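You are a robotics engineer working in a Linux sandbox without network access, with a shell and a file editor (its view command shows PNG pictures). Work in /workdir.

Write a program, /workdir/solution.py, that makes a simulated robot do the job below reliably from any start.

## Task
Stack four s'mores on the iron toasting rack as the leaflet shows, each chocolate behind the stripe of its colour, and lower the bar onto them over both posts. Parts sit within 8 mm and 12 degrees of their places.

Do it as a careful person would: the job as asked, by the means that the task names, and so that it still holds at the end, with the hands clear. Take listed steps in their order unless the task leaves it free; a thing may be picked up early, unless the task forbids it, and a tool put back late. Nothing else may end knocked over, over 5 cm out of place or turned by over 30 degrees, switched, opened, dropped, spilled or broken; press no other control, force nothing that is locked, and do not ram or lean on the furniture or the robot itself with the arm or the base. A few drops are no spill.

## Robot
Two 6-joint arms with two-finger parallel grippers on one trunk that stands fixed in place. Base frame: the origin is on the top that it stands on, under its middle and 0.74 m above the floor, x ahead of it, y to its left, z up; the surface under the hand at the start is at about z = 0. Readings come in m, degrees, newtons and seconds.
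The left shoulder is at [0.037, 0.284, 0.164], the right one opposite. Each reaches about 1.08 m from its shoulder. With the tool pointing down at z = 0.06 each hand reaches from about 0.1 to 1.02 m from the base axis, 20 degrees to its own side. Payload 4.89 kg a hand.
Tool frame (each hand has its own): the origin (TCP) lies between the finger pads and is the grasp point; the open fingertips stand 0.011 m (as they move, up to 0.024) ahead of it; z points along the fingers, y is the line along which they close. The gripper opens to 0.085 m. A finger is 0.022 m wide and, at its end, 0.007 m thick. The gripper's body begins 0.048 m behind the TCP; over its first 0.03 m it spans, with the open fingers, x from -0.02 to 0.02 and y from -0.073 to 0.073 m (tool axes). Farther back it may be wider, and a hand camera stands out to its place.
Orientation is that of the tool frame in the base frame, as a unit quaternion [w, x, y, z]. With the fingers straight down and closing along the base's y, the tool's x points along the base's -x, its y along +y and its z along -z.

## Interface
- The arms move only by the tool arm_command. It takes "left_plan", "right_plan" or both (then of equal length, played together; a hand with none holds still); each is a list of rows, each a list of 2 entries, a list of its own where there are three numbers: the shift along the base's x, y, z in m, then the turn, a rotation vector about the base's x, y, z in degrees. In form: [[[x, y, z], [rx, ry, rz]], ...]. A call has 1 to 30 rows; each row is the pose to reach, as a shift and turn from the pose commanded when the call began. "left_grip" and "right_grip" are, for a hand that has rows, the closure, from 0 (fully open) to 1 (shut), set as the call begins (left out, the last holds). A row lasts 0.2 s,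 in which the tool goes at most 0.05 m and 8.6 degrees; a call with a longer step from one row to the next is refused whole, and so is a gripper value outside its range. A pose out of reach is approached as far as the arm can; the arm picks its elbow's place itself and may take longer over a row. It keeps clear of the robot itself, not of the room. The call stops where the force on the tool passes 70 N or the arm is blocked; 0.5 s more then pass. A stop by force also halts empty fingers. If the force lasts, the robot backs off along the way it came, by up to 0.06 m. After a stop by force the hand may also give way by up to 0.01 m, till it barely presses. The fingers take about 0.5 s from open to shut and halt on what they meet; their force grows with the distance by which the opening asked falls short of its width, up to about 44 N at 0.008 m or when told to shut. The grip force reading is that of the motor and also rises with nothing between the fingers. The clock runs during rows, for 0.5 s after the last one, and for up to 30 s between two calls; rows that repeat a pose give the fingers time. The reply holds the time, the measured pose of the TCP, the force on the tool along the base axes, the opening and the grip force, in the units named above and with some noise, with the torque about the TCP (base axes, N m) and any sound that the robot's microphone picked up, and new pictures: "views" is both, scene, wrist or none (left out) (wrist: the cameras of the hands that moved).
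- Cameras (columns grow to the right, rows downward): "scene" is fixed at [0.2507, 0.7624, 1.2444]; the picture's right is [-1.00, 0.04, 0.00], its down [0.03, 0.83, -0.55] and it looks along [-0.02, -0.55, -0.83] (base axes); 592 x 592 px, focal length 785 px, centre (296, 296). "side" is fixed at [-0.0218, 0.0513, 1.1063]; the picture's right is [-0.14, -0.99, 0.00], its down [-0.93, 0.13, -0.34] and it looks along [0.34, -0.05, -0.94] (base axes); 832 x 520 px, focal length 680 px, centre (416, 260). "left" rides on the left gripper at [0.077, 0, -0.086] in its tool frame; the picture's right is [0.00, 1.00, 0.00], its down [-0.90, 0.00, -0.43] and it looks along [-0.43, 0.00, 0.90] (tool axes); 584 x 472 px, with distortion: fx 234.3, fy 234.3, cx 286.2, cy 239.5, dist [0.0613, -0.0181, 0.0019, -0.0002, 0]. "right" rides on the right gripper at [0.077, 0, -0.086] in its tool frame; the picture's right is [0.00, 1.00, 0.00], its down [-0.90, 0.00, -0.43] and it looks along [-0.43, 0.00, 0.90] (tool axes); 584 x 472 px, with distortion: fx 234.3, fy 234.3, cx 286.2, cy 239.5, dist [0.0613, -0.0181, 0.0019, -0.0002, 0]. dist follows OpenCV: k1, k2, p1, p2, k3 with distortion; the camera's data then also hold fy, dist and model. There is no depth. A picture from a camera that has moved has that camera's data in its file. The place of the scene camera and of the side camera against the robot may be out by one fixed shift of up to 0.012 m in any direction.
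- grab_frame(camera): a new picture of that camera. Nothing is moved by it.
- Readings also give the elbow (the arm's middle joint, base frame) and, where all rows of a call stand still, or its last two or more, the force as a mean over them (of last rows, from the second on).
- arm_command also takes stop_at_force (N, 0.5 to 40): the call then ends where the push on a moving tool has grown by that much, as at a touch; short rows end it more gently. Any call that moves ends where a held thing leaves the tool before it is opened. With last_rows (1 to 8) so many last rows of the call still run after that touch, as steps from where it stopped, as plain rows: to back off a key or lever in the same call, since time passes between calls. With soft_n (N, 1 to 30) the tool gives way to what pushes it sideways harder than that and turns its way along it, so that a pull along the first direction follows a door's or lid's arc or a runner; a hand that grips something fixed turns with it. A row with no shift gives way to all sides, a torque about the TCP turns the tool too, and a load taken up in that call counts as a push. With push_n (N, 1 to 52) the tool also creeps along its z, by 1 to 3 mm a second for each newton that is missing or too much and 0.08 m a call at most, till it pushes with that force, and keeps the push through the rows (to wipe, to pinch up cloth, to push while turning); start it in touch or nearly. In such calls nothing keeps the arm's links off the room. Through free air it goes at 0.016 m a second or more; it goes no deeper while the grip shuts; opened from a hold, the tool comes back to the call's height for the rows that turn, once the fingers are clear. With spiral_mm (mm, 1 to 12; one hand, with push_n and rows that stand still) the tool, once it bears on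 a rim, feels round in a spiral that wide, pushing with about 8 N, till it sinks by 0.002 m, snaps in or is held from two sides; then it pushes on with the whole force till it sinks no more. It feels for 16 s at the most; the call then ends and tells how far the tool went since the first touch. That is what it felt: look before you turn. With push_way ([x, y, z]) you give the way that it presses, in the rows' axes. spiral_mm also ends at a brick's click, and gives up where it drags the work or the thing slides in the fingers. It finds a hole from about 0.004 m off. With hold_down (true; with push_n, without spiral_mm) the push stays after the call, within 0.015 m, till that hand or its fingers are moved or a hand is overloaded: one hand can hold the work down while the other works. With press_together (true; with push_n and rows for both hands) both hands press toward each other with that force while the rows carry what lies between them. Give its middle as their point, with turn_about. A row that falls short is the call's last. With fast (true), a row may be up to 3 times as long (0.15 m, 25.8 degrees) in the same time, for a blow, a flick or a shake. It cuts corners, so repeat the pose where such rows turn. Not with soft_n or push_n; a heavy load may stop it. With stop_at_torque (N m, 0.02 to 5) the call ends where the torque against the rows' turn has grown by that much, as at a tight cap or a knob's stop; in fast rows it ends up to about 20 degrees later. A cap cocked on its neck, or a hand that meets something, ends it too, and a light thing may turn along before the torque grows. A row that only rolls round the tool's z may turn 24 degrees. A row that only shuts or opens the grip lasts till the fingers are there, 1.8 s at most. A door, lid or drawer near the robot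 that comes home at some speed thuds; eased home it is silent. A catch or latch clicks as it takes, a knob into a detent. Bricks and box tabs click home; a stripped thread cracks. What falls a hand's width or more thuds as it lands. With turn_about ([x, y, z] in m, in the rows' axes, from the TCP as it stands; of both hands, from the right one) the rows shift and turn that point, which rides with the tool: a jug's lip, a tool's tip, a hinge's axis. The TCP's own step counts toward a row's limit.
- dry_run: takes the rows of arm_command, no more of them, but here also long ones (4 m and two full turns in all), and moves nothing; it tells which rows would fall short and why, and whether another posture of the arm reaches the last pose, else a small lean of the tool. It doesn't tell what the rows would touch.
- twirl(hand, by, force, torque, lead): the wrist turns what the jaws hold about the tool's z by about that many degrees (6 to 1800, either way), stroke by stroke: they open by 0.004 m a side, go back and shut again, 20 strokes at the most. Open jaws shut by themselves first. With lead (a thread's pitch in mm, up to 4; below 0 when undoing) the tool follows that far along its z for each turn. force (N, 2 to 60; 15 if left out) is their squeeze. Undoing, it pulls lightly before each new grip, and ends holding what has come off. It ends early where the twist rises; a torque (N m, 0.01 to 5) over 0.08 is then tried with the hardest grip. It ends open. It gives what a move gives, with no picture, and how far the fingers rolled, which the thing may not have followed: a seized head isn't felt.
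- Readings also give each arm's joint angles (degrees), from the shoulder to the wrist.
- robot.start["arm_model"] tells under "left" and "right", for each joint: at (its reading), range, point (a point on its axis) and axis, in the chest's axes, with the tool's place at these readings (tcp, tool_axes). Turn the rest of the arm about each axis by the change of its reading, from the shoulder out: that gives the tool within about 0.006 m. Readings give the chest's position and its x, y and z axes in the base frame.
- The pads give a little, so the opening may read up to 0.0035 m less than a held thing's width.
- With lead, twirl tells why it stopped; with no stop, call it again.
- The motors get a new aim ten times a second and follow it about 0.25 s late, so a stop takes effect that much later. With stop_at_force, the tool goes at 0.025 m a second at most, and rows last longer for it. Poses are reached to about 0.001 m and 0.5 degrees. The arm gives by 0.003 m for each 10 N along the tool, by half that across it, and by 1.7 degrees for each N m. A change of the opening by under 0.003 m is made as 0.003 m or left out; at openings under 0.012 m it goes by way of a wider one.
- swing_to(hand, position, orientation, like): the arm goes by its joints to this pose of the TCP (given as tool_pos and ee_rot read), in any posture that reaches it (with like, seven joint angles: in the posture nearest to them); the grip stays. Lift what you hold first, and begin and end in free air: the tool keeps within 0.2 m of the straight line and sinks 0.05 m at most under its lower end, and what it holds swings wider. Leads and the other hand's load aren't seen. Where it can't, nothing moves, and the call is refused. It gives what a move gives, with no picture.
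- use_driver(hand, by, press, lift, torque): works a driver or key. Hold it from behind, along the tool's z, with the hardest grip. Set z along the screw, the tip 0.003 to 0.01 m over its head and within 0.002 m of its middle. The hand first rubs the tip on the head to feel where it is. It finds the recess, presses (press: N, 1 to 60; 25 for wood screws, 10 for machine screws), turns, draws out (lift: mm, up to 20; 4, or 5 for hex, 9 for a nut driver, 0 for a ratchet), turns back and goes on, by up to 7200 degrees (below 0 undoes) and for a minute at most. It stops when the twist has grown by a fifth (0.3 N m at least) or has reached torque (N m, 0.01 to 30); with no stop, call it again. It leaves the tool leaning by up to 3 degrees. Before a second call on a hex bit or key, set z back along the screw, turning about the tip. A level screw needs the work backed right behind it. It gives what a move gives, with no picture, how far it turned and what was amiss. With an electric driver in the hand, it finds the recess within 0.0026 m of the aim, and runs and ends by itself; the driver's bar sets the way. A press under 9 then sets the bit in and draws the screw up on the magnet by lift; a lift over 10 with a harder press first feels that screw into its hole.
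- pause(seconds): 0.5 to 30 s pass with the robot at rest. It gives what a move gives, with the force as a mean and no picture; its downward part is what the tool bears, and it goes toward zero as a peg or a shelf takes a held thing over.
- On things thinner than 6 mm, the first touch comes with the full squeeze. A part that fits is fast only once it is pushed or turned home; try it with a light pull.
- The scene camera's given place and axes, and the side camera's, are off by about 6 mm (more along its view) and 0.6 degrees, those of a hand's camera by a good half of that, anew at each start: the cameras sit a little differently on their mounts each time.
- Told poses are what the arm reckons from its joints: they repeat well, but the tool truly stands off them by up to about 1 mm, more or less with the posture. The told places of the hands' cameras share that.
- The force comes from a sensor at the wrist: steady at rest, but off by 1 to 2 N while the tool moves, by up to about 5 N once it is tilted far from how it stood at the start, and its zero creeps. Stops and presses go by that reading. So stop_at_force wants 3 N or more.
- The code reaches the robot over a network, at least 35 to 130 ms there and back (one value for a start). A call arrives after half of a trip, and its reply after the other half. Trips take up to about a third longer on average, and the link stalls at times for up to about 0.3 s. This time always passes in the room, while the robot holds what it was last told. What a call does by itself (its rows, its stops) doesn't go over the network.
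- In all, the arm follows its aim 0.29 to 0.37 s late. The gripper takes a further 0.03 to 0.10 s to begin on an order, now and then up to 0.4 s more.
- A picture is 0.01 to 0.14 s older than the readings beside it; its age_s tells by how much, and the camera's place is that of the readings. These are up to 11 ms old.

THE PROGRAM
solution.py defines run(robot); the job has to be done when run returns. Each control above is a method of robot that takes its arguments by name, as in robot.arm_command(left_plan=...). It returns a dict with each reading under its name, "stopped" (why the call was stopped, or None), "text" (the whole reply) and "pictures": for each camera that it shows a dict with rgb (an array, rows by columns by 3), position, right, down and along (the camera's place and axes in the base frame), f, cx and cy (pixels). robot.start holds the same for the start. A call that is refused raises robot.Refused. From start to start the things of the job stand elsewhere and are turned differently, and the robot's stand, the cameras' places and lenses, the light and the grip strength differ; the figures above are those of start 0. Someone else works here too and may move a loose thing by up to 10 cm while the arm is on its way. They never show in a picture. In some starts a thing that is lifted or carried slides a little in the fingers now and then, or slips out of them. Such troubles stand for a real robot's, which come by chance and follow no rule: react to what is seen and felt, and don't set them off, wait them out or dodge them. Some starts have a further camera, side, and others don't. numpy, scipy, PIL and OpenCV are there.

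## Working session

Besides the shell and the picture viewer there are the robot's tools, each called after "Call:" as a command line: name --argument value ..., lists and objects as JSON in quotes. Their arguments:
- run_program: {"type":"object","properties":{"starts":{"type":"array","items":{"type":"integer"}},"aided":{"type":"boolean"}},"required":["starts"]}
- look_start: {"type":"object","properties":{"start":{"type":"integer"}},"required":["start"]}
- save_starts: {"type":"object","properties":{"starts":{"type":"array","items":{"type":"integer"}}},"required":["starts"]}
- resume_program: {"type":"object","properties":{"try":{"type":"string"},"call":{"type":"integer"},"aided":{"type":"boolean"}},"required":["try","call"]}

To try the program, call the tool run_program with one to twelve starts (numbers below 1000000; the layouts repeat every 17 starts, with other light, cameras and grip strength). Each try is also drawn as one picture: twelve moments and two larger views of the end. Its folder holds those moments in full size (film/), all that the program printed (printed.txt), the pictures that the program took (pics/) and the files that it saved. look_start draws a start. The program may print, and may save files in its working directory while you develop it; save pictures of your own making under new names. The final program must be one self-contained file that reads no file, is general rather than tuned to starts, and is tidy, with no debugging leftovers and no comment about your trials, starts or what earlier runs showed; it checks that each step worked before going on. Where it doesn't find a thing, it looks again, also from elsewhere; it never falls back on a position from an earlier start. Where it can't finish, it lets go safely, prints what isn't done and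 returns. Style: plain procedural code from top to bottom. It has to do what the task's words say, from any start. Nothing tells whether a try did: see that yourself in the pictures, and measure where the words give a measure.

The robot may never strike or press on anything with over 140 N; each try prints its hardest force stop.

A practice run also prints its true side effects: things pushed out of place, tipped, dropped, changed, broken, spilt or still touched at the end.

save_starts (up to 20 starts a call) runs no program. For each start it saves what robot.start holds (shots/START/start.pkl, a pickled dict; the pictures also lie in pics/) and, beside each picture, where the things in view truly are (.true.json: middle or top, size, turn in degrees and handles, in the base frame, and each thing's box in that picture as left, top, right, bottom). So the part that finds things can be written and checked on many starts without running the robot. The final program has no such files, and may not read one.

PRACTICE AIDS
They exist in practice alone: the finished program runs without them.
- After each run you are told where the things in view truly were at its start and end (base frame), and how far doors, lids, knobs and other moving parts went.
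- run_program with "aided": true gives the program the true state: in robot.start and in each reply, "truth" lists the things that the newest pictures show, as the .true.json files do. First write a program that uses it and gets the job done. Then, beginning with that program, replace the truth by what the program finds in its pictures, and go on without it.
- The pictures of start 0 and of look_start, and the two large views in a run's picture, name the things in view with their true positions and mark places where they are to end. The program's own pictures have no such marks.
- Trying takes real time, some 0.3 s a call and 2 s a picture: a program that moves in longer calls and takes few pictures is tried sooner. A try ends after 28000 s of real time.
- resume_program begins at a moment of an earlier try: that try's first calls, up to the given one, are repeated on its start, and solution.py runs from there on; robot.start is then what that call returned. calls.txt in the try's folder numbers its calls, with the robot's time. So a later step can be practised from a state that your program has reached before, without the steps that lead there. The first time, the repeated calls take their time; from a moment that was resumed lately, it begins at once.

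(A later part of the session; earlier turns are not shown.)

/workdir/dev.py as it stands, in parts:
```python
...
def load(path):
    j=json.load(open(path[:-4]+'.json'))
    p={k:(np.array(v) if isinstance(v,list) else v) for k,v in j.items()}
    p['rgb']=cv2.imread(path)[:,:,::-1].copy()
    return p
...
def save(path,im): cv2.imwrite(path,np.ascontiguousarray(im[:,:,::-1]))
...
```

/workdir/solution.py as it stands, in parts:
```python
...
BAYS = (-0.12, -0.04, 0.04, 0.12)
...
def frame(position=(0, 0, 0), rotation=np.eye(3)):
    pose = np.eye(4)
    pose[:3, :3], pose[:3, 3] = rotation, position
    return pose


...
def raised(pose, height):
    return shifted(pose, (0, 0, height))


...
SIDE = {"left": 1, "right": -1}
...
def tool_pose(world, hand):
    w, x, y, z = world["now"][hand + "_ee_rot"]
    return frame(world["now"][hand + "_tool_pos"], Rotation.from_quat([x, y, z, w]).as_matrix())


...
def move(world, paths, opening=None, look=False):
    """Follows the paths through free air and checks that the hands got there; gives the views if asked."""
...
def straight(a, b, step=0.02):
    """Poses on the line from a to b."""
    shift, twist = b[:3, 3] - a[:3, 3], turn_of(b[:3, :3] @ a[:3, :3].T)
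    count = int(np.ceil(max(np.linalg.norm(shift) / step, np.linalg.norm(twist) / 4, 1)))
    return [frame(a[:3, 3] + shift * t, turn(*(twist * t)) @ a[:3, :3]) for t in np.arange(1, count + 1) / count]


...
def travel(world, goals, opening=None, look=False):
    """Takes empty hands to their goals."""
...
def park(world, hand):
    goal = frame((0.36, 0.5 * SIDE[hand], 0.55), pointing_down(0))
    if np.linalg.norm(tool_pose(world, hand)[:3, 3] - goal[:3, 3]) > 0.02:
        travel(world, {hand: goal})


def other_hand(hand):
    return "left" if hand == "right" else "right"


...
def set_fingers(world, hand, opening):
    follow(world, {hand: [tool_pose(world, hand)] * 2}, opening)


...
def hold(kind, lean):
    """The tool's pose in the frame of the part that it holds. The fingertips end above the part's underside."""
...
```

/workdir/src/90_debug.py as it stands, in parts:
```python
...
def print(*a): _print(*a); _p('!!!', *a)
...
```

```bash
cd /workdir && python3 - <<'EOF'
import re,numpy as np
for s in (44,56,63,59):
    t=np.array([float(l.split()[1]) for l in open(f'runs/010_start{s}/calls.txt')])
    d=np.round(np.diff(t,prepend=0),1)
    print(s,' '.join(map(str,d)))
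EOF
```

```text
44 4.0 5.0 5.4 2.3 1.7 6.2 3.2 1.3 1.5 1.4 1.4 1.3 1.4 1.4 1.3 1.4 1.3 1.4 1.4 1.4 1.3 2.0 1.4 1.4 1.3 1.4 1.4 1.3 1.4 1.4 1.3 1.4 1.3 1.4 1.4 1.3 1.4 1.3 1.4 1.4 1.3 1.4 1.4 1.3 1.4 1.4 1.4 1.3 1.4 1.4 1.3 1.4 6.2 3.2 1.4 1.8 4.8 6.6 1.9 1.4 6.2 3.2 1.4 1.3 1.4 1.4 1.4 1.3 1.3 1.4 1.5 1.4 1.4 1.4 1.4 1.3 1.4 1.3 1.4 1.4 1.4 1.4 1.7 1.4 1.4 1.4 1.3 1.4 1.3 1.4 1.3 1.4 1.4 1.4 1.3 1.4 1.4 1.6 1.5 1.4 1.7 1.4 1.3 1.4 1.3 1.4 1.4 6.1 3.2 1.3 1.8
56 3.8 5.5 5.6 2.1 1.3 5.7 3.2 1.3 1.3 1.7 1.4 1.3 1.3 1.3 1.3 1.4 1.3 1.3 1.3 1.5 1.3 1.4 1.3 1.3 1.3 1.3 1.3 1.4 1.3 1.3 1.3 1.4 1.3 1.3 1.3 1.3 1.3 1.4 1.3 1.3 1.3 1.3 1.4 1.3 1.3 1.3 1.3 1.4 1.3 1.3 1.3 1.3 5.8 3.1 1.3 1.8 3.5 2.1 1.3 5.8 3.1 1.3 1.3 1.7 1.3 1.4 1.3 1.3 1.3 1.3 1.3 1.4 1.3 1.3 1.3 1.3 1.4 1.3 1.3 1.3 1.3 1.3 1.4 1.3 1.3 1.3 1.4 1.3 1.3 1.3 1.3 1.4 1.3 1.4 1.3 1.3 1.3 1.3 1.4 1.3 1.3 1.3 1.3 1.4 1.3 1.3 5.7 3.2 1.3 1.7
63 5.0 4.0 6.2 1.9 1.6 6.2 3.2 1.3 1.4 1.4 1.3 1.4 1.6 1.3 1.4 1.6 1.3 1.4 1.6 1.3 1.4 1.6 1.3 1.4 1.7 1.4 1.4 1.4 1.3 1.4 1.5 1.4 1.4 1.5 1.4 1.4 1.5 1.4 1.4 1.5 1.4 1.4 1.5 1.4 1.4 1.4 1.4 1.4 1.5 1.4 1.4 1.5 6.2 3.2 1.4 1.7 5.6 6.6 2.1 1.6 5.8 3.1 1.4 1.4 1.5 1.4 1.4 1.5 1.4 1.3 1.6 1.4 1.3 1.6 1.4 1.4 1.5 1.4 1.4 1.5 1.4 1.4 1.5 1.4 1.3 1.6 1.4 1.3 1.6 1.4 1.3 1.6 1.3 1.4 1.6 1.3 1.4 1.6 1.3 1.4 1.4 1.3 1.4 1.3 1.4 1.4 1.7 5.8 3.2 1.3 1.8
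59 4.2 4.9 5.5 2.1 1.5 6.2 3.1 1.3 1.3 1.3 1.4 1.3 1.5 1.3 1.3 1.3 1.3 1.3 1.6 1.3 1.3 1.3 1.3 1.3 1.5 1.3 1.3 1.6 1.3 1.3 1.5 1.3 1.3 1.4 1.2 1.3 1.6 1.3 1.3 1.5 1.3 1.3 1.6 1.3 1.3 1.5 1.3 1.3 1.6 1.3 1.3 1.5 6.1 3.1 1.3 1.8 4.3 1.9 1.3 6.2 3.1 1.3 1.3 1.5 1.3 1.3 1.3 1.3 1.3 1.5 1.4 1.3 1.3 1.3 1.3 1.5 1.3 1.3 1.3 1.3 1.4 1.5 1.3 1.3 1.3 1.3 1.3 1.5 1.3 1.3 1.5 1.4 1.2 1.6 1.3 1.3 1.5 1.3 1.3 1.6 1.3 1.3 1.5 1.3 1.4 1.5 6.1 3.1 1.3 1.9
```

```bash
cd /workdir && cat > exp/grip.py <<'EOF'
import numpy as np, pickle
def run(robot):
    rng = np.random.default_rng(1)
    still = [[[0, 0, 0], [0, 0, 0]]]
    out = []
    def go(w, rows):
        r = robot.arm_command(left_plan=rows, right_plan=rows, left_grip=1 - w / 0.085, right_grip=1 - w / 0.085)
        return [r["t"], r["left_grip_width"], r["right_grip_width"], r["left_grasp_force"], r["right_grasp_force"]]
    for k in range(110):
        a = 0.044 if k < 50 else rng.uniform(0.034, 0.05)
        b = 0.029 if k < 25 or k >= 50 else rng.uniform(0.027, 0.031)
        A = go(a, still * 2)
        mode = k % 2
        B = go(b, still * 2 if mode == 0 else [[[0, 0, 0.002 * (-1) ** (k // 2)], [0, 0, 0]]])
        r = robot.pause(seconds=0.5)
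        out.append([a, b, mode, *A, *B, r["t"], r["left_grip_width"], r["right_grip_width"]])
    np.save("grip.npy", np.array(out))
EOF
cp exp/grip.py solution.py
```

```text
(no output)
```

Call:
run_program --starts '[44,56]' --aided true

```text
start 44: the program ran to its end; ended at 431 s after 330 calls; force stops 0; side effects: none; picture: runs/011_start44/film.png
truly, at the start (base frame, m): iron toasting rack middle [0.226, 0.043, 0.038], turned -90.0 degrees; graham cracker middle [0.295, 0.328, 0.018], turned -92.0 degrees; graham cracker middle [0.296, 0.416, 0.018], turned -95.0 degrees; graham cracker middle [0.201, 0.329, 0.018], turned -97.0 degrees; graham cracker middle [0.203, 0.409, 0.018], turned -91.0 degrees; graham cracker middle [0.293, -0.222, 0.018], turned -83.0 degrees; graham cracker middle [0.29, -0.301, 0.018], turned -81.0 degrees; graham cracker middle [0.199, -0.213, 0.018], turned -85.0 degrees; graham cracker middle [0.206, -0.306, 0.018], turned -94.0 degrees; milk chocolate square middle [0.385, 0.171, 0.019], turned -90.0 degrees; white chocolate square middle [0.385, 0.317, 0.019], turned -90.0 degrees; milk chocolate square middle [0.385, 0.244, 0.019], turned -90.0 degrees; white chocolate square middle [0.388, 0.38, 0.019], turned -89.0 degrees; marshmallow middle [0.133, -0.05, 0.015], turned 167.0 degrees; marshmallow middle [0.363, -0.291, 0.023], turned -31.0 degrees; marshmallow middle [0.394, 0.052, 0.015], turned 76.0 degrees
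truly, at the end (base frame, m): iron toasting rack middle [0.226, 0.043, 0.038], turned -90.0 degrees; graham cracker middle [0.295, 0.328, 0.018], turned -92.0 degrees; graham cracker middle [0.296, 0.416, 0.018], turned -95.0 degrees; graham cracker middle [0.201, 0.329, 0.018], turned -97.0 degrees; graham cracker middle [0.203, 0.409, 0.018], turned -91.0 degrees; graham cracker middle [0.293, -0.222, 0.018], turned -83.0 degrees; graham cracker middle [0.29, -0.301, 0.018], turned -81.0 degrees; graham cracker middle [0.199, -0.213, 0.018], turned -85.0 degrees; graham cracker middle [0.206, -0.306, 0.018], turned -94.0 degrees; milk chocolate square middle [0.385, 0.171, 0.019], turned -90.0 degrees; white chocolate square middle [0.385, 0.317, 0.019], turned -90.0 degrees; milk chocolate square middle [0.385, 0.244, 0.019], turned -90.0 degrees; white chocolate square middle [0.388, 0.38, 0.019], turned -89.0 degrees; marshmallow middle [0.133, -0.05, 0.015], turned 167.0 degrees; marshmallow middle [0.363, -0.291, 0.023], turned -31.0 degrees; marshmallow middle [0.394, 0.052, 0.015], turned 76.0 degrees

start 56: the program ran to its end; ended at 417 s after 330 calls; force stops 0; side effects: none; picture: runs/011_start56/film.png
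truly, at the start (base frame, m): iron toasting rack middle [0.167, 0.051, 0.038], turned -105.0 degrees; graham cracker middle [0.339, 0.331, 0.018], turned -92.0 degrees; graham cracker middle [0.342, 0.408, 0.018], turned -87.0 degrees; graham cracker middle [0.253, 0.321, 0.018], turned -88.0 degrees; graham cracker middle [0.251, 0.409, 0.018], turned -97.0 degrees; graham cracker middle [0.347, -0.232, 0.018], turned -95.0 degrees; graham cracker middle [0.341, -0.309, 0.018], turned -89.0 degrees; graham cracker middle [0.247, -0.227, 0.018], turned -83.0 degrees; graham cracker middle [0.246, -0.306, 0.018], turned -94.0 degrees; milk chocolate square middle [0.435, 0.171, 0.019], turned -90.0 degrees; white chocolate square middle [0.435, 0.317, 0.019], turned -90.0 degrees; milk chocolate square middle [0.435, 0.244, 0.019], turned -90.0 degrees; white chocolate square middle [0.435, 0.39, 0.019], turned -90.0 degrees; marshmallow middle [0.448, -0.219, 0.023], turned -20.0 degrees; marshmallow middle [0.497, -0.023, 0.015], turned 50.0 degrees; marshmallow middle [0.455, 0.063, 0.015], turned 36.0 degrees
truly, at the end (base frame, m): iron toasting rack middle [0.167, 0.051, 0.038], turned -105.0 degrees; graham cracker middle [0.339, 0.331, 0.018], turned -92.0 degrees; graham cracker middle [0.342, 0.408, 0.018], turned -87.0 degrees; graham cracker middle [0.253, 0.321, 0.018], turned -88.0 degrees; graham cracker middle [0.251, 0.409, 0.018], turned -97.0 degrees; graham cracker middle [0.347, -0.232, 0.018], turned -95.0 degrees; graham cracker middle [0.341, -0.309, 0.018], turned -89.0 degrees; graham cracker middle [0.247, -0.227, 0.018], turned -83.0 degrees; graham cracker middle [0.246, -0.306, 0.018], turned -94.0 degrees; milk chocolate square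 middle [0.435, 0.171, 0.019], turned -90.0 degrees; white chocolate square middle [0.435, 0.317, 0.019], turned -90.0 degrees; milk chocolate square middle [0.435, 0.244, 0.019], turned -90.0 degrees; white chocolate square middle [0.435, 0.39, 0.019], turned -90.0 degrees; marshmallow middle [0.448, -0.219, 0.023], turned -20.0 degrees; marshmallow middle [0.497, -0.023, 0.015], turned 50.0 degrees; marshmallow middle [0.455, 0.063, 0.015], turned 36.0 degrees
```

```bash
cd /workdir && python3 - <<'EOF'
import numpy as np
np.set_printoptions(precision=1,suppress=True,linewidth=220)
for s in (44,56):
    D=np.load(f'runs/011_start{s}/grip.npy')
    a,b,mode=D[:,0]*1e3,D[:,1]*1e3,D[:,2]
    print('start',s)
    for h in (0,1):
        print(' hand',h)
        print('  open  ',(D[:25,4+h]*1e3))
        print('  closed',(D[:25,9+h]*1e3))
        print('  later ',(D[:25,14+h]*1e3))
    if s==44:
      for h in (0,1):
        o=np.argsort(b[25:50])+25
        print('  asked ',b[o]); print('  got   ',D[o,14+h]*1e3)
        o=np.argsort(a[50:])+50
        print('  from  ',a[o]); print('  opened',D[o,4+h]*1e3);print('  got   ',D[o,14+h]*1e3)
    print('dur',np.round(D[:25,8]-D[:25,3],1))
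EOF
```

```text
start 44
 hand 0
  open   [44.5 44.5 44.8 44.8 44.8 44.8 44.8 44.8 44.8 44.8 44.8 44.8 44.8 44.8 44.8 44.8 44.8 44.8 43.7 43.7 43.7 43.7 43.7 43.7 43.7]
  closed [28.5 28.5 28.5 28.5 28.5 28.9 28.9 28.9 28.9 28.9 28.9 28.9 28.9 28.9 28.9 28.9 28.9 28.9 28.9 28.9 28.9 28.9 28.9 28.9 28.9]
  later  [28.5 28.5 28.5 28.5 28.5 28.9 28.9 28.9 28.9 28.9 28.9 28.9 28.9 28.9 28.9 28.9 28.9 28.9 28.9 28.9 28.9 28.9 28.9 28.9 28.9]
 hand 1
  open   [44.5 44.5 44.5 44.5 44.5 44.5 44.5 44.5 44.5 44.5 44.5 44.5 44.5 44.5 44.5 44.5 44.5 44.5 44.5 44.5 44.5 44.5 44.5 44.5 44.5]
  closed [29.6 29.6 29.6 29.6 29.6 29.6 29.6 29.6 29.6 29.6 29.6 29.6 29.6 29.6 29.6 29.6 29.6 29.6 29.6 29.6 29.6 29.6 28.5 28.5 28.5]
  later  [29.6 29.6 29.6 29.6 29.6 29.6 29.6 29.6 29.6 29.6 29.6 29.6 29.6 29.6 29.6 29.6 29.6 29.6 29.6 29.6 29.6 29.6 28.5 28.5 28.5]
  asked  [27.1 27.5 27.6 27.8 28.  28.1 28.2 28.2 28.3 28.6 28.6 28.7 28.8 28.9 29.  29.2 29.2 30.  30.  30.2 30.3 30.8 30.8 30.8 30.9]
  got    [27.  27.7 27.7 27.7 27.7 27.7 28.9 28.9 28.9 28.9 28.9 28.9 28.9 28.9 28.9 28.9 29.6 29.6 29.6 29.6 30.8 30.8 30.8 30.8 30.8]
  from   [34.1 34.4 34.6 35.  35.3 35.9 36.4 36.4 36.6 37.1 37.1 37.4 37.4 37.9 38.2 38.4 38.4 38.5 40.8 41.3 41.6 41.7 42.2 42.2 42.3 42.5 42.7 43.4 43.5 43.8 44.  44.2 44.3 44.3 44.6 44.8 44.9 45.5 45.6 46.  46.3 46.4 46.6
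 46.8 46.9 47.1 47.2 47.3 47.4 47.4 47.6 47.7 47.8 48.  48.2 48.3 48.7 48.7 49.4 49.5]
  opened [33.8 35.  35.  35.  35.  36.1 36.9 36.9 36.9 36.9 36.9 38.  38.  38.  38.  38.8 38.8 38.8 40.7 42.2 42.2 42.2 42.2 42.2 42.9 42.9 42.9 44.1 44.1 44.1 44.1 44.1 44.8 44.8 44.8 44.8 44.8 46.  46.  46.  46.  46.7 46.7
 46.7 46.7 46.7 46.7 46.7 47.9 47.9 47.9 47.9 47.9 47.9 47.9 47.9 48.6 48.6 50.2 50.2]
  got    [28.9 28.9 28.9 28.9 28.9 28.9 28.9 28.9 28.9 28.9 28.9 28.9 28.9 28.9 28.9 28.9 28.9 28.9 28.9 28.9 28.9 28.9 28.9 28.9 28.9 28.9 28.9 28.9 28.9 28.9 28.9 28.9 28.9 28.9 28.9 28.9 28.9 28.9 28.9 28.9 28.9 28.9 28.9
 28.9 28.9 28.9 28.9 28.9 28.9 28.9 28.9 28.9 28.9 28.9 28.9 28.9 28.9 28.9 28.9 28.9]
  asked  [27.1 27.5 27.6 27.8 28.  28.1 28.2 28.2 28.3 28.6 28.6 28.7 28.8 28.9 29.  29.2 29.2 30.  30.  30.2 30.3 30.8 30.8 30.8 30.9]
  got    [27.7 27.7 27.7 27.7 27.7 28.9 28.9 28.5 28.9 28.9 28.5 28.5 28.9 28.9 29.6 29.6 29.6 29.6 29.6 30.8 30.4 30.4 30.4 30.8 30.8]
  from   [34.1 34.4 34.6 35.  35.3 35.9 36.4 36.4 36.6 37.1 37.1 37.4 37.4 37.9 38.2 38.4 38.4 38.5 40.8 41.3 41.6 41.7 42.2 42.2 42.3 42.5 42.7 43.4 43.5 43.8 44.  44.2 44.3 44.3 44.6 44.8 44.9 45.5 45.6 46.  46.3 46.4 46.6
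 46.8 46.9 47.1 47.2 47.3 47.4 47.4 47.6 47.7 47.8 48.  48.2 48.3 48.7 48.7 49.4 49.5]
  opened [33.8 35.  35.  35.  35.7 35.7 36.9 36.9 36.9 36.9 36.9 38.  38.  38.  38.8 38.8 38.8 38.8 40.7 41.4 41.4 42.2 42.9 42.9 42.9 42.9 42.9 44.1 43.7 43.7 43.7 44.8 44.8 44.8 44.8 44.8 44.8 46.  45.6 45.6 46.7 46.7 46.7
 46.7 46.7 46.7 47.9 47.9 47.9 47.5 47.5 47.5 47.5 47.5 48.6 48.6 48.6 48.6 50.2 49.8]
  got    [28.9 28.9 28.9 28.9 28.9 28.9 28.9 28.9 28.9 28.9 28.9 28.9 28.9 28.9 28.9 28.9 28.9 28.9 28.9 28.9 28.9 28.9 28.9 28.9 28.9 28.9 28.9 28.9 28.9 28.9 28.9 28.9 28.9 28.9 28.9 28.9 28.9 28.9 28.9 28.9 28.9 28.9 28.9
 28.9 28.9 28.9 28.9 28.9 28.9 28.9 28.9 28.9 28.9 28.9 28.9 28.9 28.9 28.9 28.9 28.9]
dur [1.3 1.6 1.4 1.6 1.3 1.6 1.4 1.7 1.4 0.9 1.4 1.  1.4 1.6 1.4 1.6 1.8 1.  1.4 1.7 1.6 1.5 1.4 1.6 1.3]
start 56
 hand 0
  open   [44. 44. 44. 44. 44. 44. 44. 44. 44. 44. 44. 44. 44. 44. 44. 44. 44. 44. 44. 44. 44. 44. 44. 44. 44.]
  closed [29.1 29.1 29.1 29.1 29.1 29.1 29.1 29.1 29.1 29.1 29.1 29.1 28.8 29.1 29.1 28.8 28.8 28.8 28.8 28.8 28.8 28.8 28.8 28.8 28.8]
  later  [29.1 29.1 29.1 29.1 29.1 29.1 29.1 29.1 29.1 29.1 29.1 29.1 28.8 29.1 29.1 28.8 28.8 28.8 28.8 28.8 28.8 28.8 28.8 28.8 28.8]
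 hand 1
  open   [44. 44. 44. 44. 44. 44. 44. 44. 44. 44. 44. 44. 44. 44. 44. 44. 44. 44. 44. 44. 44. 44. 44. 44. 44.]
  closed [28.8 28.8 28.8 28.8 28.8 28.8 28.8 28.8 28.8 28.8 28.8 28.8 28.8 28.8 28.8 28.8 28.8 28.8 28.8 28.8 28.8 28.8 28.8 28.8 28.8]
  later  [28.8 28.8 28.8 28.8 28.8 28.8 28.8 28.8 28.8 28.8 28.8 28.8 28.8 28.8 28.8 28.8 28.8 28.8 28.8 28.8 28.8 28.8 28.8 28.8 28.8]
dur [1.3 0.9 1.3 1.6 1.3 0.9 1.4 1.5 1.3 1.6 1.3 1.5 1.3 0.9 1.3 0.9 1.3 1.6 1.3 0.9 1.4 1.6 1.3 0.9 1.4]
```

```bash
cd /workdir && python3 - <<'EOF'
import re,numpy as np
for s in (59,63,56,62):
    t=np.array([float(l.split()[1]) for l in open(f'runs/009_start{s}/calls.txt')])
    d=np.round(np.diff(t,prepend=0),1)
    print(s,' '.join(map(str,d)))
    print(open(f'runs/009_start{s}/printed.txt').read()[25:])
EOF
```

```text
59 4.2 4.9 5.5 2.1 1.3 1.1 1.4 1.3 1.9 1.3 1.4 1.3 1.2 1.4 1.3 1.9 1.3 1.3 1.3 1.1 1.2 1.3 1.9 1.3 1.3 1.3 1.1 1.1 1.4 1.9 1.3 1.3 1.3 1.1 1.1 1.3 2.0 1.3 1.3 1.3 1.1 1.4 1.3 1.9 1.3 1.7 4.4 1.9 1.3 1.7 1.4 1.3 1.9 1.3 1.3 1.1 1.1 1.5 1.3 1.9 1.3 1.3 1.3 1.1 1.1 1.4 1.9 1.3 1.3 1.3 1.1 1.1 1.3 1.9 1.4 1.3 1.3 1.1 1.5 1.3 1.9 1.3 1.5 1.3 1.1 1.1 1.3 2.0 1.3 1.7

PLAN (0.034, 0.031, 0.028)
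34.4/0.1 31.6/0.5 27.3/4.1 up 3.7  z [0.052] | 34.1/0.2 31.3/0.7 28.8/0.1 up 0.5  | 33.5/0.0 30.7/0.1 27.9/1.2 up 0.5  | 34.1/0.1 31.3/0.0 26.7/2.7 up 1.9  | 33.5/0.0 30.7/0.0 27.9/0.7 up 0.9  | 34.1/0.1 30.7/0.0 27.9/0.0 up 1.2  z [0.054]
34.4/0.0 31.6/0.8 27.3/3.5 up 3.1  z [0.045] | 34.1/0.0 31.3/0.5 30.4/0.1 up 1.2  | 34.1/0.0 30.7/0.0 27.6/1.7 up 1.9  | 34.4/0.1 31.6/0.0 27.6/2.2 up 1.7  | 34.4/0.0 31.3/0.1 28.5/0.1 up 1.2  | 33.5/0.0 30.7/0.1 27.9/1.2 up 0.9  z [0.045]

63 5.0 3.9 6.0 2.2 1.3 1.2 1.3 1.4 2.0 1.3 1.4 1.4 1.1 1.2 1.4 1.9 1.4 1.4 1.3 1.2 1.2 1.4 2.0 1.3 1.4 1.4 1.1 1.8 1.4 1.9 1.4 1.4 1.3 1.2 1.2 1.3 2.0 1.4 1.3 1.4 1.1 1.2 1.4 2.0 1.3 1.8 5.6 6.8 2.1 1.4 1.2 1.3 1.4 2.1 1.4 1.3 1.4 1.2 1.1 1.4 2.0 1.3 1.4 1.4 1.1 1.2 1.3 2.0 1.4 1.3 1.4 1.8 1.2 1.3 2.0 1.4 1.3 1.4 1.2 1.1 1.4 1.9 1.4 1.4 1.4 1.1 1.2 1.3 2.0 1.4 1.8

PLAN (0.034, 0.031, 0.028)
34.3/0.0 31.6/0.8 28.1/0.1 up 0.7  z [0.053] | 34.0/0.0 31.3/0.1 28.4/0.3 up 0.7  | 34.3/0.0 31.3/0.1 28.4/0.3 up 0.7  | 34.3/0.0 31.6/0.1 28.7/0.8 up 0.2  | 34.3/0.1 31.6/0.1 28.1/1.2 up 0.4  | 33.7/0.0 30.8/0.0 28.1/0.5 up 0.4  z [0.054]
33.7/0.1 31.3/0.7 28.1/0.1 up 0.1  z [0.015] | 34.0/0.0 31.3/0.1 28.1/0.1 up 0.0  | 34.0/0.1 31.3/0.1 28.1/0.1 up 0.1  | 34.0/0.0 31.3/0.0 28.1/0.0 up 0.0  | 34.0/0.0 31.3/0.0 28.1/0.2 up 0.0  | 34.0/0.0 31.3/0.1 28.1/0.2 up 0.1  z [0.015]

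56 3.8 5.5 5.6 2.1 1.3 1.1 1.4 1.3 1.9 1.3 1.3 1.4 1.1 1.5 1.3 2.0 1.3 1.3 1.3 1.1 1.8 1.3 1.9 1.3 1.4 1.3 1.1 1.3 1.3 2.0 1.3 1.3 1.3 1.1 1.2 1.3 1.9 1.3 1.4 1.3 1.1 1.1 1.3 2.0 1.3 1.7 3.5 2.2 1.3 1.1 1.1 1.3 2.0 1.3 1.3 1.3 1.1 1.2 1.3 1.9 1.3 1.3 1.3 1.2 1.1 1.3 1.9 1.4 1.3 1.3 1.2 1.8 1.3 1.9 1.4 1.3 1.3 1.2 1.1 1.3 1.9 1.3 1.3 1.4 1.1 1.1 1.3 2.0 1.3 1.7

PLAN (0.035, 0.032, 0.029)
34.7/0.0 31.9/0.5 29.5/1.5 up 1.4  z [0.053] | 35.3/0.1 32.5/0.0 29.5/2.1 up 1.4  | 35.3/0.1 32.5/0.1 27.9/2.5 up 2.7  | 34.7/0.0 31.9/0.3 29.1/1.0 up 1.5  | 35.3/0.0 31.9/0.0 29.1/1.6 up 1.5  | 34.7/0.1 31.9/0.2 29.1/1.3 up 1.3  z [0.053]
35.3/0.0 31.9/0.0 29.5/0.7 up 1.3  z [0.045] | 35.7/0.2 32.5/0.1 27.3/4.0 up 3.9  | 34.7/0.0 31.9/0.0 29.1/1.8 up 1.7  | 35.3/0.0 31.9/0.1 29.1/0.0 up 0.0  | 35.3/0.0 32.5/0.0 29.1/0.0 up 0.1  | 35.3/0.1 32.5/0.0 29.1/0.0 up 0.1  z [0.015]

62 4.8 4.5 6.3 1.9 1.6 1.3 1.9 1.3 1.3 1.3 1.4 1.9 1.3 1.3 1.3 1.3 2.1 1.3 1.3 1.3 1.3 1.9 1.3 1.3 1.4 1.3 1.9 1.3 1.3 1.3 1.4 1.9 1.3 1.7 6.0 6.5 2.1 1.3 1.4 1.9 1.3 1.3 1.6 1.3 1.9 1.5 1.3 1.3 1.4 1.9 1.3 1.3 1.3 1.4 1.9 1.3 1.3 1.3 1.3 2.0 1.3 1.3 1.3 1.4 1.9 1.3 1.7

PLAN (0.03,)
30.1/0.1 up 0.8  z [0.044] | 30.8/0.5 up 0.8  | 30.4/0.1 up 0.1  | 30.4/0.0 up 0.2  | 30.4/0.1 up 0.1  | 30.4/0.0 up 0.0  z [0.015]
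30.4/1.1 up 0.7  z [0.046] | 30.4/0.1 up 0.9  | 30.1/1.0 up 0.6  | 30.4/0.7 up 0.7  | 30.4/0.9 up 1.0  | 30.8/0.5 up 0.9  z [0.045]
```

```bash
cd /workdir && cat > exp/puff.py <<'EOF'

def run(robot):
    world = {"robot": robot, "now": dict(robot.start), "mounts": {}, "refused": [], "hand": "left", "held": None,
             "rack": None, "bar": None, "leaflet": None, "loose": [], "stacks": [[] for _ in BAYS]}
    puffs = [t for t in robot.start["truth"] if "marsh" in t["name"] and t["tilt"] < 2 and 0.3 < t["centre"][0] < 0.5]
    for hand in SIDE: park(world, hand)
    for n, t in enumerate(puffs[:2]):
        c = np.array(t["centre"]); hand = "left" if c[1] > 0 else "right"
        park(world, other_hand(hand))
        out = []
        W = lambda: world['now'][hand + '_grip_width']
        tool = frame(c) @ hold("marshmallow", 0)
        travel(world, {hand: raised(tool, 0.04)}, 0.044)
        for k in range(24):
            bias = 0.00025 if k < 16 else -0.0004
            if k % 4 == 0:
                move(world, {hand: straight(tool_pose(world, hand), raised(tool, 0.04), 0.01)})
                set_fingers(world, hand, 0.029); L = W(); set_fingers(world, hand, 0.044)
                ask = L + bias
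                set_fingers(world, hand, ask); L2 = W(); set_fingers(world, hand, 0.044)
                out.append(f"\n [air {L*1e3:.1f} ask {ask*1e3:.2f} air {L2*1e3:.1f}]")
                move(world, {hand: straight(tool_pose(world, hand), tool, 0.01)})
            set_fingers(world, hand, ask)
            s = f"{W()*1e3:.1f}/{world['now'][hand + '_grasp_force']}"
            world["now"].update(robot.pause(seconds=0.5))
            s += f">{W()*1e3:.1f}/{world['now'][hand + '_grasp_force']}"
            set_fingers(world, hand, 0.044)
            out.append(s)
        print(" ".join(out))
        move(world, {hand: straight(tool, raised(tool, 0.06))})
EOF
cat src/0*.py src/[1-5]*.py exp/puff.py > solution.py && python3 -m py_compile solution.py
```

```text
(no output)
```

Call:
run_program --starts '[56,44,59]' --aided true

```text
start 56: the program ran to its end; ended at 313 s after 222 calls; force stops 0; side effects: sm puff0 broken; sm puff1 broken; picture: runs/012_start56/film.png
truly, at the start (base frame, m): iron toasting rack middle [0.167, 0.051, 0.038], turned -105.0 degrees; graham cracker middle [0.339, 0.331, 0.018], turned -92.0 degrees; graham cracker middle [0.342, 0.408, 0.018], turned -87.0 degrees; graham cracker middle [0.253, 0.321, 0.018], turned -88.0 degrees; graham cracker middle [0.251, 0.409, 0.018], turned -97.0 degrees; graham cracker middle [0.347, -0.232, 0.018], turned -95.0 degrees; graham cracker middle [0.341, -0.309, 0.018], turned -89.0 degrees; graham cracker middle [0.247, -0.227, 0.018], turned -83.0 degrees; graham cracker middle [0.246, -0.306, 0.018], turned -94.0 degrees; milk chocolate square middle [0.435, 0.171, 0.019], turned -90.0 degrees; white chocolate square middle [0.435, 0.317, 0.019], turned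 -90.0 degrees; milk chocolate square middle [0.435, 0.244, 0.019], turned -90.0 degrees; white chocolate square middle [0.435, 0.39, 0.019], turned -90.0 degrees; marshmallow middle [0.448, -0.219, 0.023], turned -20.0 degrees; marshmallow middle [0.497, -0.023, 0.015], turned 50.0 degrees; marshmallow middle [0.455, 0.063, 0.015], turned 36.0 degrees
truly, at the end (base frame, m): iron toasting rack middle [0.167, 0.051, 0.038], turned -105.0 degrees; graham cracker middle [0.339, 0.331, 0.018], turned -92.0 degrees; graham cracker middle [0.342, 0.408, 0.018], turned -87.0 degrees; graham cracker middle [0.253, 0.321, 0.018], turned -88.0 degrees; graham cracker middle [0.251, 0.409, 0.018], turned -97.0 degrees; graham cracker middle [0.347, -0.232, 0.018], turned -95.0 degrees; graham cracker middle [0.341, -0.309, 0.018], turned -89.0 degrees; graham cracker middle [0.247, -0.227, 0.018], turned -83.0 degrees; graham cracker middle [0.246, -0.306, 0.018], turned -94.0 degrees; milk chocolate square middle [0.435, 0.171, 0.019], turned -90.0 degrees; white chocolate square middle [0.435, 0.317, 0.019], turned -90.0 degrees; milk chocolate square middle [0.435, 0.244, 0.019], turned -90.0 degrees; white chocolate square middle [0.435, 0.39, 0.019], turned -90.0 degrees; marshmallow middle [0.448, -0.219, 0.023], turned -18.0 degrees; marshmallow middle [0.496, -0.023, 0.015], turned 54.0 degrees; marshmallow middle [0.455, 0.063, 0.015], turned 36.0 degrees

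 [air 28.8 ask 29.05 air 28.8] 29.1/1.6>29.1/1.5 29.5/0.9>29.5/0.7 28.5/2.3>28.5/2.1 29.5/0.0>29.5/0.0 
 [air 28.5 ask 28.75 air 28.5] 28.8/0.1>28.8/0.3 28.8/1.0>28.8/0.2 29.1/0.4>29.1/0.5 29.1/0.7>29.1/0.6 
 [air 29.1 ask 29.35 air 29.1] 29.1/0.8>29.1/0.2 29.1/0.4>29.1/0.4 29.1/0.1>29.1/0.1 29.1/0.0>29.1/0.1 
 [air 29.1 ask 29.35 air 29.1] 29.1/0.1>29.1/0.0 29.1/0.1>29.1/0.1 29.1/0.1>29.1/0.1 29.1/0.0>29.1/0.0 
 [air 29.1 ask 28.70 air 28.5] 28.8/0.4>28.8/0.0 28.8/0.1>28.8/0.6 28.8/0.3>28.8/0.5 29.1/0.4>29.1/0.2 
 [air 28.8 ask 28.40 air 27.9] 29.1/0.3>29.1/0.9 28.5/0.8>28.5/0.7 28.5/0.3>28.5/0.0 28.8/0.6>28.8/0.6

 [air 29.5 ask 29.75 air 29.5] 30.1/0.9>30.1/0.9 30.1/0.5>30.1/0.6 31.3/0.1>31.3/0.1 30.4/0.1>30.4/0.1 
 [air 29.1 ask 29.35 air 29.1] 29.5/0.8>29.5/1.3 29.5/0.5>30.1/0.8 30.1/1.4>30.1/0.3 29.1/1.0>29.1/1.2 
 [air 29.1 ask 29.35 air 29.1] 29.5/0.6>29.5/0.8 29.5/0.4>29.5/0.7 30.1/1.0>30.1/1.3 30.1/0.8>30.1/1.2 
 [air 29.1 ask 29.35 air 29.1] 29.1/1.1>29.1/0.8 29.5/0.6>29.5/1.4 29.5/1.1>29.5/0.9 30.1/1.3>30.1/1.7 
 [air 28.8 ask 28.40 air 28.8] 28.8/0.1>28.8/0.1 28.8/0.0>28.8/0.1 28.8/0.1>28.8/0.1 28.8/0.0>28.8/0.1 
 [air 28.8 ask 28.40 air 28.8] 28.8/0.1>28.8/0.0 28.8/0.0>28.8/0.2 28.8/0.0>28.8/0.1 28.8/0.1>28.8/0.0

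start 44: the program ran to its end; ended at 332 s after 223 calls; force stops 0; side effects: sm puff2 broken; picture: runs/012_start44/film.png
truly, at the start (base frame, m): iron toasting rack middle [0.226, 0.043, 0.038], turned -90.0 degrees; graham cracker middle [0.295, 0.328, 0.018], turned -92.0 degrees; graham cracker middle [0.296, 0.416, 0.018], turned -95.0 degrees; graham cracker middle [0.201, 0.329, 0.018], turned -97.0 degrees; graham cracker middle [0.203, 0.409, 0.018], turned -91.0 degrees; graham cracker middle [0.293, -0.222, 0.018], turned -83.0 degrees; graham cracker middle [0.29, -0.301, 0.018], turned -81.0 degrees; graham cracker middle [0.199, -0.213, 0.018], turned -85.0 degrees; graham cracker middle [0.206, -0.306, 0.018], turned -94.0 degrees; milk chocolate square middle [0.385, 0.171, 0.019], turned -90.0 degrees; white chocolate square middle [0.385, 0.317, 0.019], turned -90.0 degrees; milk chocolate square middle [0.385, 0.244, 0.019], turned -90.0 degrees; white chocolate square middle [0.388, 0.38, 0.019], turned -89.0 degrees; marshmallow middle [0.133, -0.05, 0.015], turned 167.0 degrees; marshmallow middle [0.363, -0.291, 0.023], turned -31.0 degrees; marshmallow middle [0.394, 0.052, 0.015], turned 76.0 degrees
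truly, at the end (base frame, m): iron toasting rack middle [0.226, 0.043, 0.038], turned -90.0 degrees; graham cracker middle [0.295, 0.328, 0.018], turned -92.0 degrees; graham cracker middle [0.296, 0.416, 0.018], turned -95.0 degrees; graham cracker middle [0.201, 0.329, 0.018], turned -97.0 degrees; graham cracker middle [0.203, 0.409, 0.018], turned -91.0 degrees; graham cracker middle [0.293, -0.222, 0.018], turned -83.0 degrees; graham cracker middle [0.29, -0.301, 0.018], turned -81.0 degrees; graham cracker middle [0.199, -0.213, 0.018], turned -85.0 degrees; graham cracker middle [0.206, -0.306, 0.018], turned -94.0 degrees; milk chocolate square middle [0.385, 0.171, 0.019], turned -90.0 degrees; white chocolate square middle [0.385, 0.317, 0.019], turned -90.0 degrees; milk chocolate square middle [0.385, 0.244, 0.019], turned -90.0 degrees; white chocolate square middle [0.388, 0.38, 0.019], turned -89.0 degrees; marshmallow middle [0.133, -0.05, 0.015], turned 167.0 degrees; marshmallow middle [0.363, -0.291, 0.023], turned -34.0 degrees; marshmallow middle [0.394, 0.051, 0.015], turned 79.0 degrees

 [air 29.6 ask 29.85 air 29.6] 29.6/1.3>29.6/1.3 30.0/0.6>30.0/0.7 30.4/0.7>30.4/1.1 30.4/0.7>30.4/0.7 
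 [air 29.3 ask 29.55 air 29.6] 29.6/0.8>29.6/0.9 30.0/1.3>30.0/0.7 30.4/0.7>30.4/0.9 28.5/1.4>28.5/1.5 
 [air 29.3 ask 29.55 air 29.3] 29.6/0.9>29.6/0.6 30.0/1.2>30.0/1.2 29.6/0.1>29.6/0.4 29.6/0.4>29.6/0.2 
 [air 28.9 ask 29.15 air 29.6] 29.6/0.2>29.6/0.0 29.6/0.0>29.6/0.1 29.6/0.0>29.6/0.0 29.6/0.0>29.6/0.0 
 [air 28.9 ask 28.50 air 28.9] 28.9/1.0>29.3/1.3 29.3/1.4>29.3/1.1 28.9/0.7>28.9/1.0 28.9/1.8>28.9/1.1 
 [air 28.9 ask 28.50 air 28.9] 29.3/0.8>29.3/0.7 28.5/1.0>28.5/0.8 28.9/1.4>28.9/0.4 29.3/1.2>29.3/1.0

 [air 29.6 ask 29.85 air 29.6] 29.6/1.0>29.6/1.4 30.0/1.6>30.0/1.1 30.4/0.5>30.4/1.5 28.5/1.9>28.5/1.9 
 [air 29.3 ask 29.55 air 29.3] 29.6/0.7>29.6/1.7 30.0/0.7>30.0/0.6 27.4/3.4>27.4/3.8 28.9/1.9>28.9/2.1 
 [air 29.6 ask 29.85 air 29.6] 30.0/0.8>30.0/1.0 30.0/0.8>30.0/1.0 30.4/0.9>30.4/0.9 28.5/2.2>28.5/1.9 
 [air 29.3 ask 29.55 air 29.3] 29.6/0.8>29.6/0.6 30.0/0.2>30.0/0.5 30.0/0.5>30.0/0.5 28.5/2.1>28.5/2.2 
 [air 29.3 ask 28.90 air 29.3] 30.4/0.1>30.4/0.1 29.6/0.2>29.6/0.0 29.6/0.1>29.6/0.0 29.6/0.1>29.6/0.1 
 [air 29.6 ask 29.20 air 29.6] 29.3/0.0>29.3/0.1 29.3/0.1>29.3/0.0 29.3/0.1>29.3/0.0 29.3/0.1>29.3/0.0

start 59: the program ran to its end; ended at 315 s after 222 calls; force stops 0; side effects: none; picture: runs/012_start59/film.png
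truly, at the start (base frame, m): iron toasting rack middle [0.274, -0.017, 0.038], turned -90.0 degrees; graham cracker middle [0.335, 0.285, 0.018], turned -89.0 degrees; graham cracker middle [0.336, 0.359, 0.018], turned -91.0 degrees; graham cracker middle [0.261, 0.258, 0.018], turned -87.0 degrees; graham cracker middle [0.248, 0.358, 0.018], turned -95.0 degrees; graham cracker middle [0.341, -0.271, 0.018], turned -92.0 degrees; graham cracker middle [0.337, -0.356, 0.018], turned -82.0 degrees; graham cracker middle [0.256, -0.263, 0.018], turned -97.0 degrees; graham cracker middle [0.253, -0.364, 0.018], turned -99.0 degrees; milk chocolate square middle [0.435, 0.12, 0.019], turned -90.0 degrees; white chocolate square middle [0.438, 0.259, 0.019], turned -94.0 degrees; milk chocolate square middle [0.437, 0.197, 0.019], turned -90.0 degrees; white chocolate square middle [0.435, 0.34, 0.019], turned -90.0 degrees; marshmallow middle [0.127, -0.133, 0.015], turned -29.0 degrees; marshmallow middle [0.45, -0.144, 0.023], turned 14.0 degrees; marshmallow middle [0.37, -0.454, 0.015], turned 86.0 degrees
truly, at the end (base frame, m): iron toasting rack middle [0.274, -0.017, 0.038], turned -90.0 degrees; graham cracker middle [0.335, 0.285, 0.018], turned -89.0 degrees; graham cracker middle [0.336, 0.359, 0.018], turned -91.0 degrees; graham cracker middle [0.261, 0.258, 0.018], turned -87.0 degrees; graham cracker middle [0.248, 0.358, 0.018], turned -95.0 degrees; graham cracker middle [0.341, -0.271, 0.018], turned -92.0 degrees; graham cracker middle [0.337, -0.356, 0.018], turned -82.0 degrees; graham cracker middle [0.256, -0.263, 0.018], turned -97.0 degrees; graham cracker middle [0.253, -0.364, 0.018], turned -99.0 degrees; milk chocolate square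 middle [0.435, 0.12, 0.019], turned -90.0 degrees; white chocolate square middle [0.438, 0.259, 0.019], turned -94.0 degrees; milk chocolate square middle [0.437, 0.197, 0.019], turned -90.0 degrees; white chocolate square middle [0.435, 0.34, 0.019], turned -90.0 degrees; marshmallow middle [0.127, -0.133, 0.015], turned -29.0 degrees; marshmallow middle [0.449, -0.144, 0.023], turned 11.0 degrees; marshmallow middle [0.37, -0.454, 0.015], turned 82.0 degrees

 [air 29.1 ask 29.35 air 29.1] 29.5/1.2>29.5/0.7 29.1/1.4>29.1/1.5 29.5/1.0>29.5/0.6 28.8/2.2>28.8/1.6 
 [air 28.8 ask 29.05 air 28.8] 29.1/1.4>29.1/1.8 28.8/1.4>28.8/1.8 29.5/1.6>29.5/0.9 28.8/1.3>28.8/1.9 
 [air 28.8 ask 29.05 air 28.8] 29.1/1.1>29.1/1.4 28.8/1.6>28.8/2.1 29.1/1.2>29.1/1.6 28.8/2.0>28.8/1.1 
 [air 28.8 ask 29.05 air 28.8] 29.1/1.3>29.1/1.4 28.8/1.2>28.8/1.8 28.8/1.8>28.8/1.4 28.8/1.6>28.8/1.5 
 [air 28.5 ask 28.10 air 28.5] 27.9/2.7>27.9/2.6 28.5/2.3>28.5/1.8 27.6/2.9>27.6/2.3 27.9/2.5>27.9/1.9 
 [air 28.8 ask 28.40 air 28.8] 28.5/2.7>28.5/2.1 28.8/1.5>28.8/1.6 27.6/2.3>27.6/2.4 27.9/1.4>27.9/1.5

 [air 28.8 ask 29.05 air 28.8] 29.5/1.4>29.5/1.3 30.1/0.2>29.5/0.6 29.1/0.0>29.5/0.7 29.5/1.0>29.5/0.1 
 [air 28.8 ask 29.05 air 29.5] 30.1/0.3>30.1/0.4 29.1/0.5>29.1/0.8 29.5/0.8>29.5/1.2 29.5/1.0>29.5/0.2 
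 [air 28.8 ask 29.05 air 28.8] 29.1/0.8>29.1/1.0 29.1/0.6>29.5/1.1 29.5/1.2>29.5/0.7 29.1/0.8>29.1/0.7 
 [air 28.8 ask 29.05 air 28.8] 29.5/0.6>29.5/1.0 29.5/0.8>29.5/0.6 29.1/1.0>29.1/1.1 29.5/1.0>29.5/1.1 
 [air 29.1 ask 28.70 air 28.5] 28.8/1.1>28.8/0.8 29.1/0.6>29.1/1.4 27.6/2.3>27.6/1.5 28.8/1.0>28.8/0.4 
 [air 28.8 ask 28.40 air 28.8] 28.8/0.1>29.1/0.7 28.5/1.2>28.5/1.4 28.8/0.7>28.8/0.3 29.1/1.0>29.1/1.0
```

```bash
cd /workdir && cat > exp/puff.py <<'EOF'

def soft_opening(world, hand):
    asked = 0.0287
    for n in range(6):
        set_fingers(world, hand, asked)
        landed = world["now"][hand + "_grip_width"]
        set_fingers(world, hand, 0.044)
        if -0.0007 < landed - asked < -0.00015:
            break
        asked = landed + 0.0003 if landed < 0.0295 else landed - 0.0007
    return asked, landed, n

def run(robot):
    world = {"robot": robot, "now": dict(robot.start), "mounts": {}, "refused": [], "hand": "left", "held": None,
             "rack": None, "bar": None, "leaflet": None, "loose": [], "stacks": [[] for _ in BAYS]}
    puffs = [t for t in robot.start["truth"] if "marsh" in t["name"] and t["tilt"] < 2 and 0.3 < t["centre"][0] < 0.5]
    for hand in SIDE: park(world, hand)
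    for n, t in enumerate(puffs[:2]):
        c = np.array(t["centre"]); hand = "left" if c[1] > 0 else "right"
        park(world, other_hand(hand))
        out = []
        W = lambda: world['now'][hand + '_grip_width']
        tool = frame(c) @ hold("marshmallow", 0)
        travel(world, {hand: raised(tool, 0.04)}, 0.044)
        for k in range(14):
            tool = frame(c + (0, (0.7e-3, -0.7e-3)[k % 2], 0)) @ hold("marshmallow", 0)
            move(world, {hand: straight(tool_pose(world, hand), raised(tool, 0.04), 0.02)})
            ask, L, tries = soft_opening(world, hand)
            move(world, {hand: straight(tool_pose(world, hand), tool, 0.015)})
            set_fingers(world, hand, ask)
            out.append(f"{tries}:{ask*1e3:.1f}{(W()-ask)*1e3:+.1f}/{world['now'][hand + '_grasp_force']}")
            set_fingers(world, hand, 0.044)
        print(" ".join(out))
        move(world, {hand: straight(tool, raised(tool, 0.06))})
EOF
cat src/0*.py src/[1-5]*.py exp/puff.py > solution.py && python3 -m py_compile solution.py
```

```text
(no output)
```

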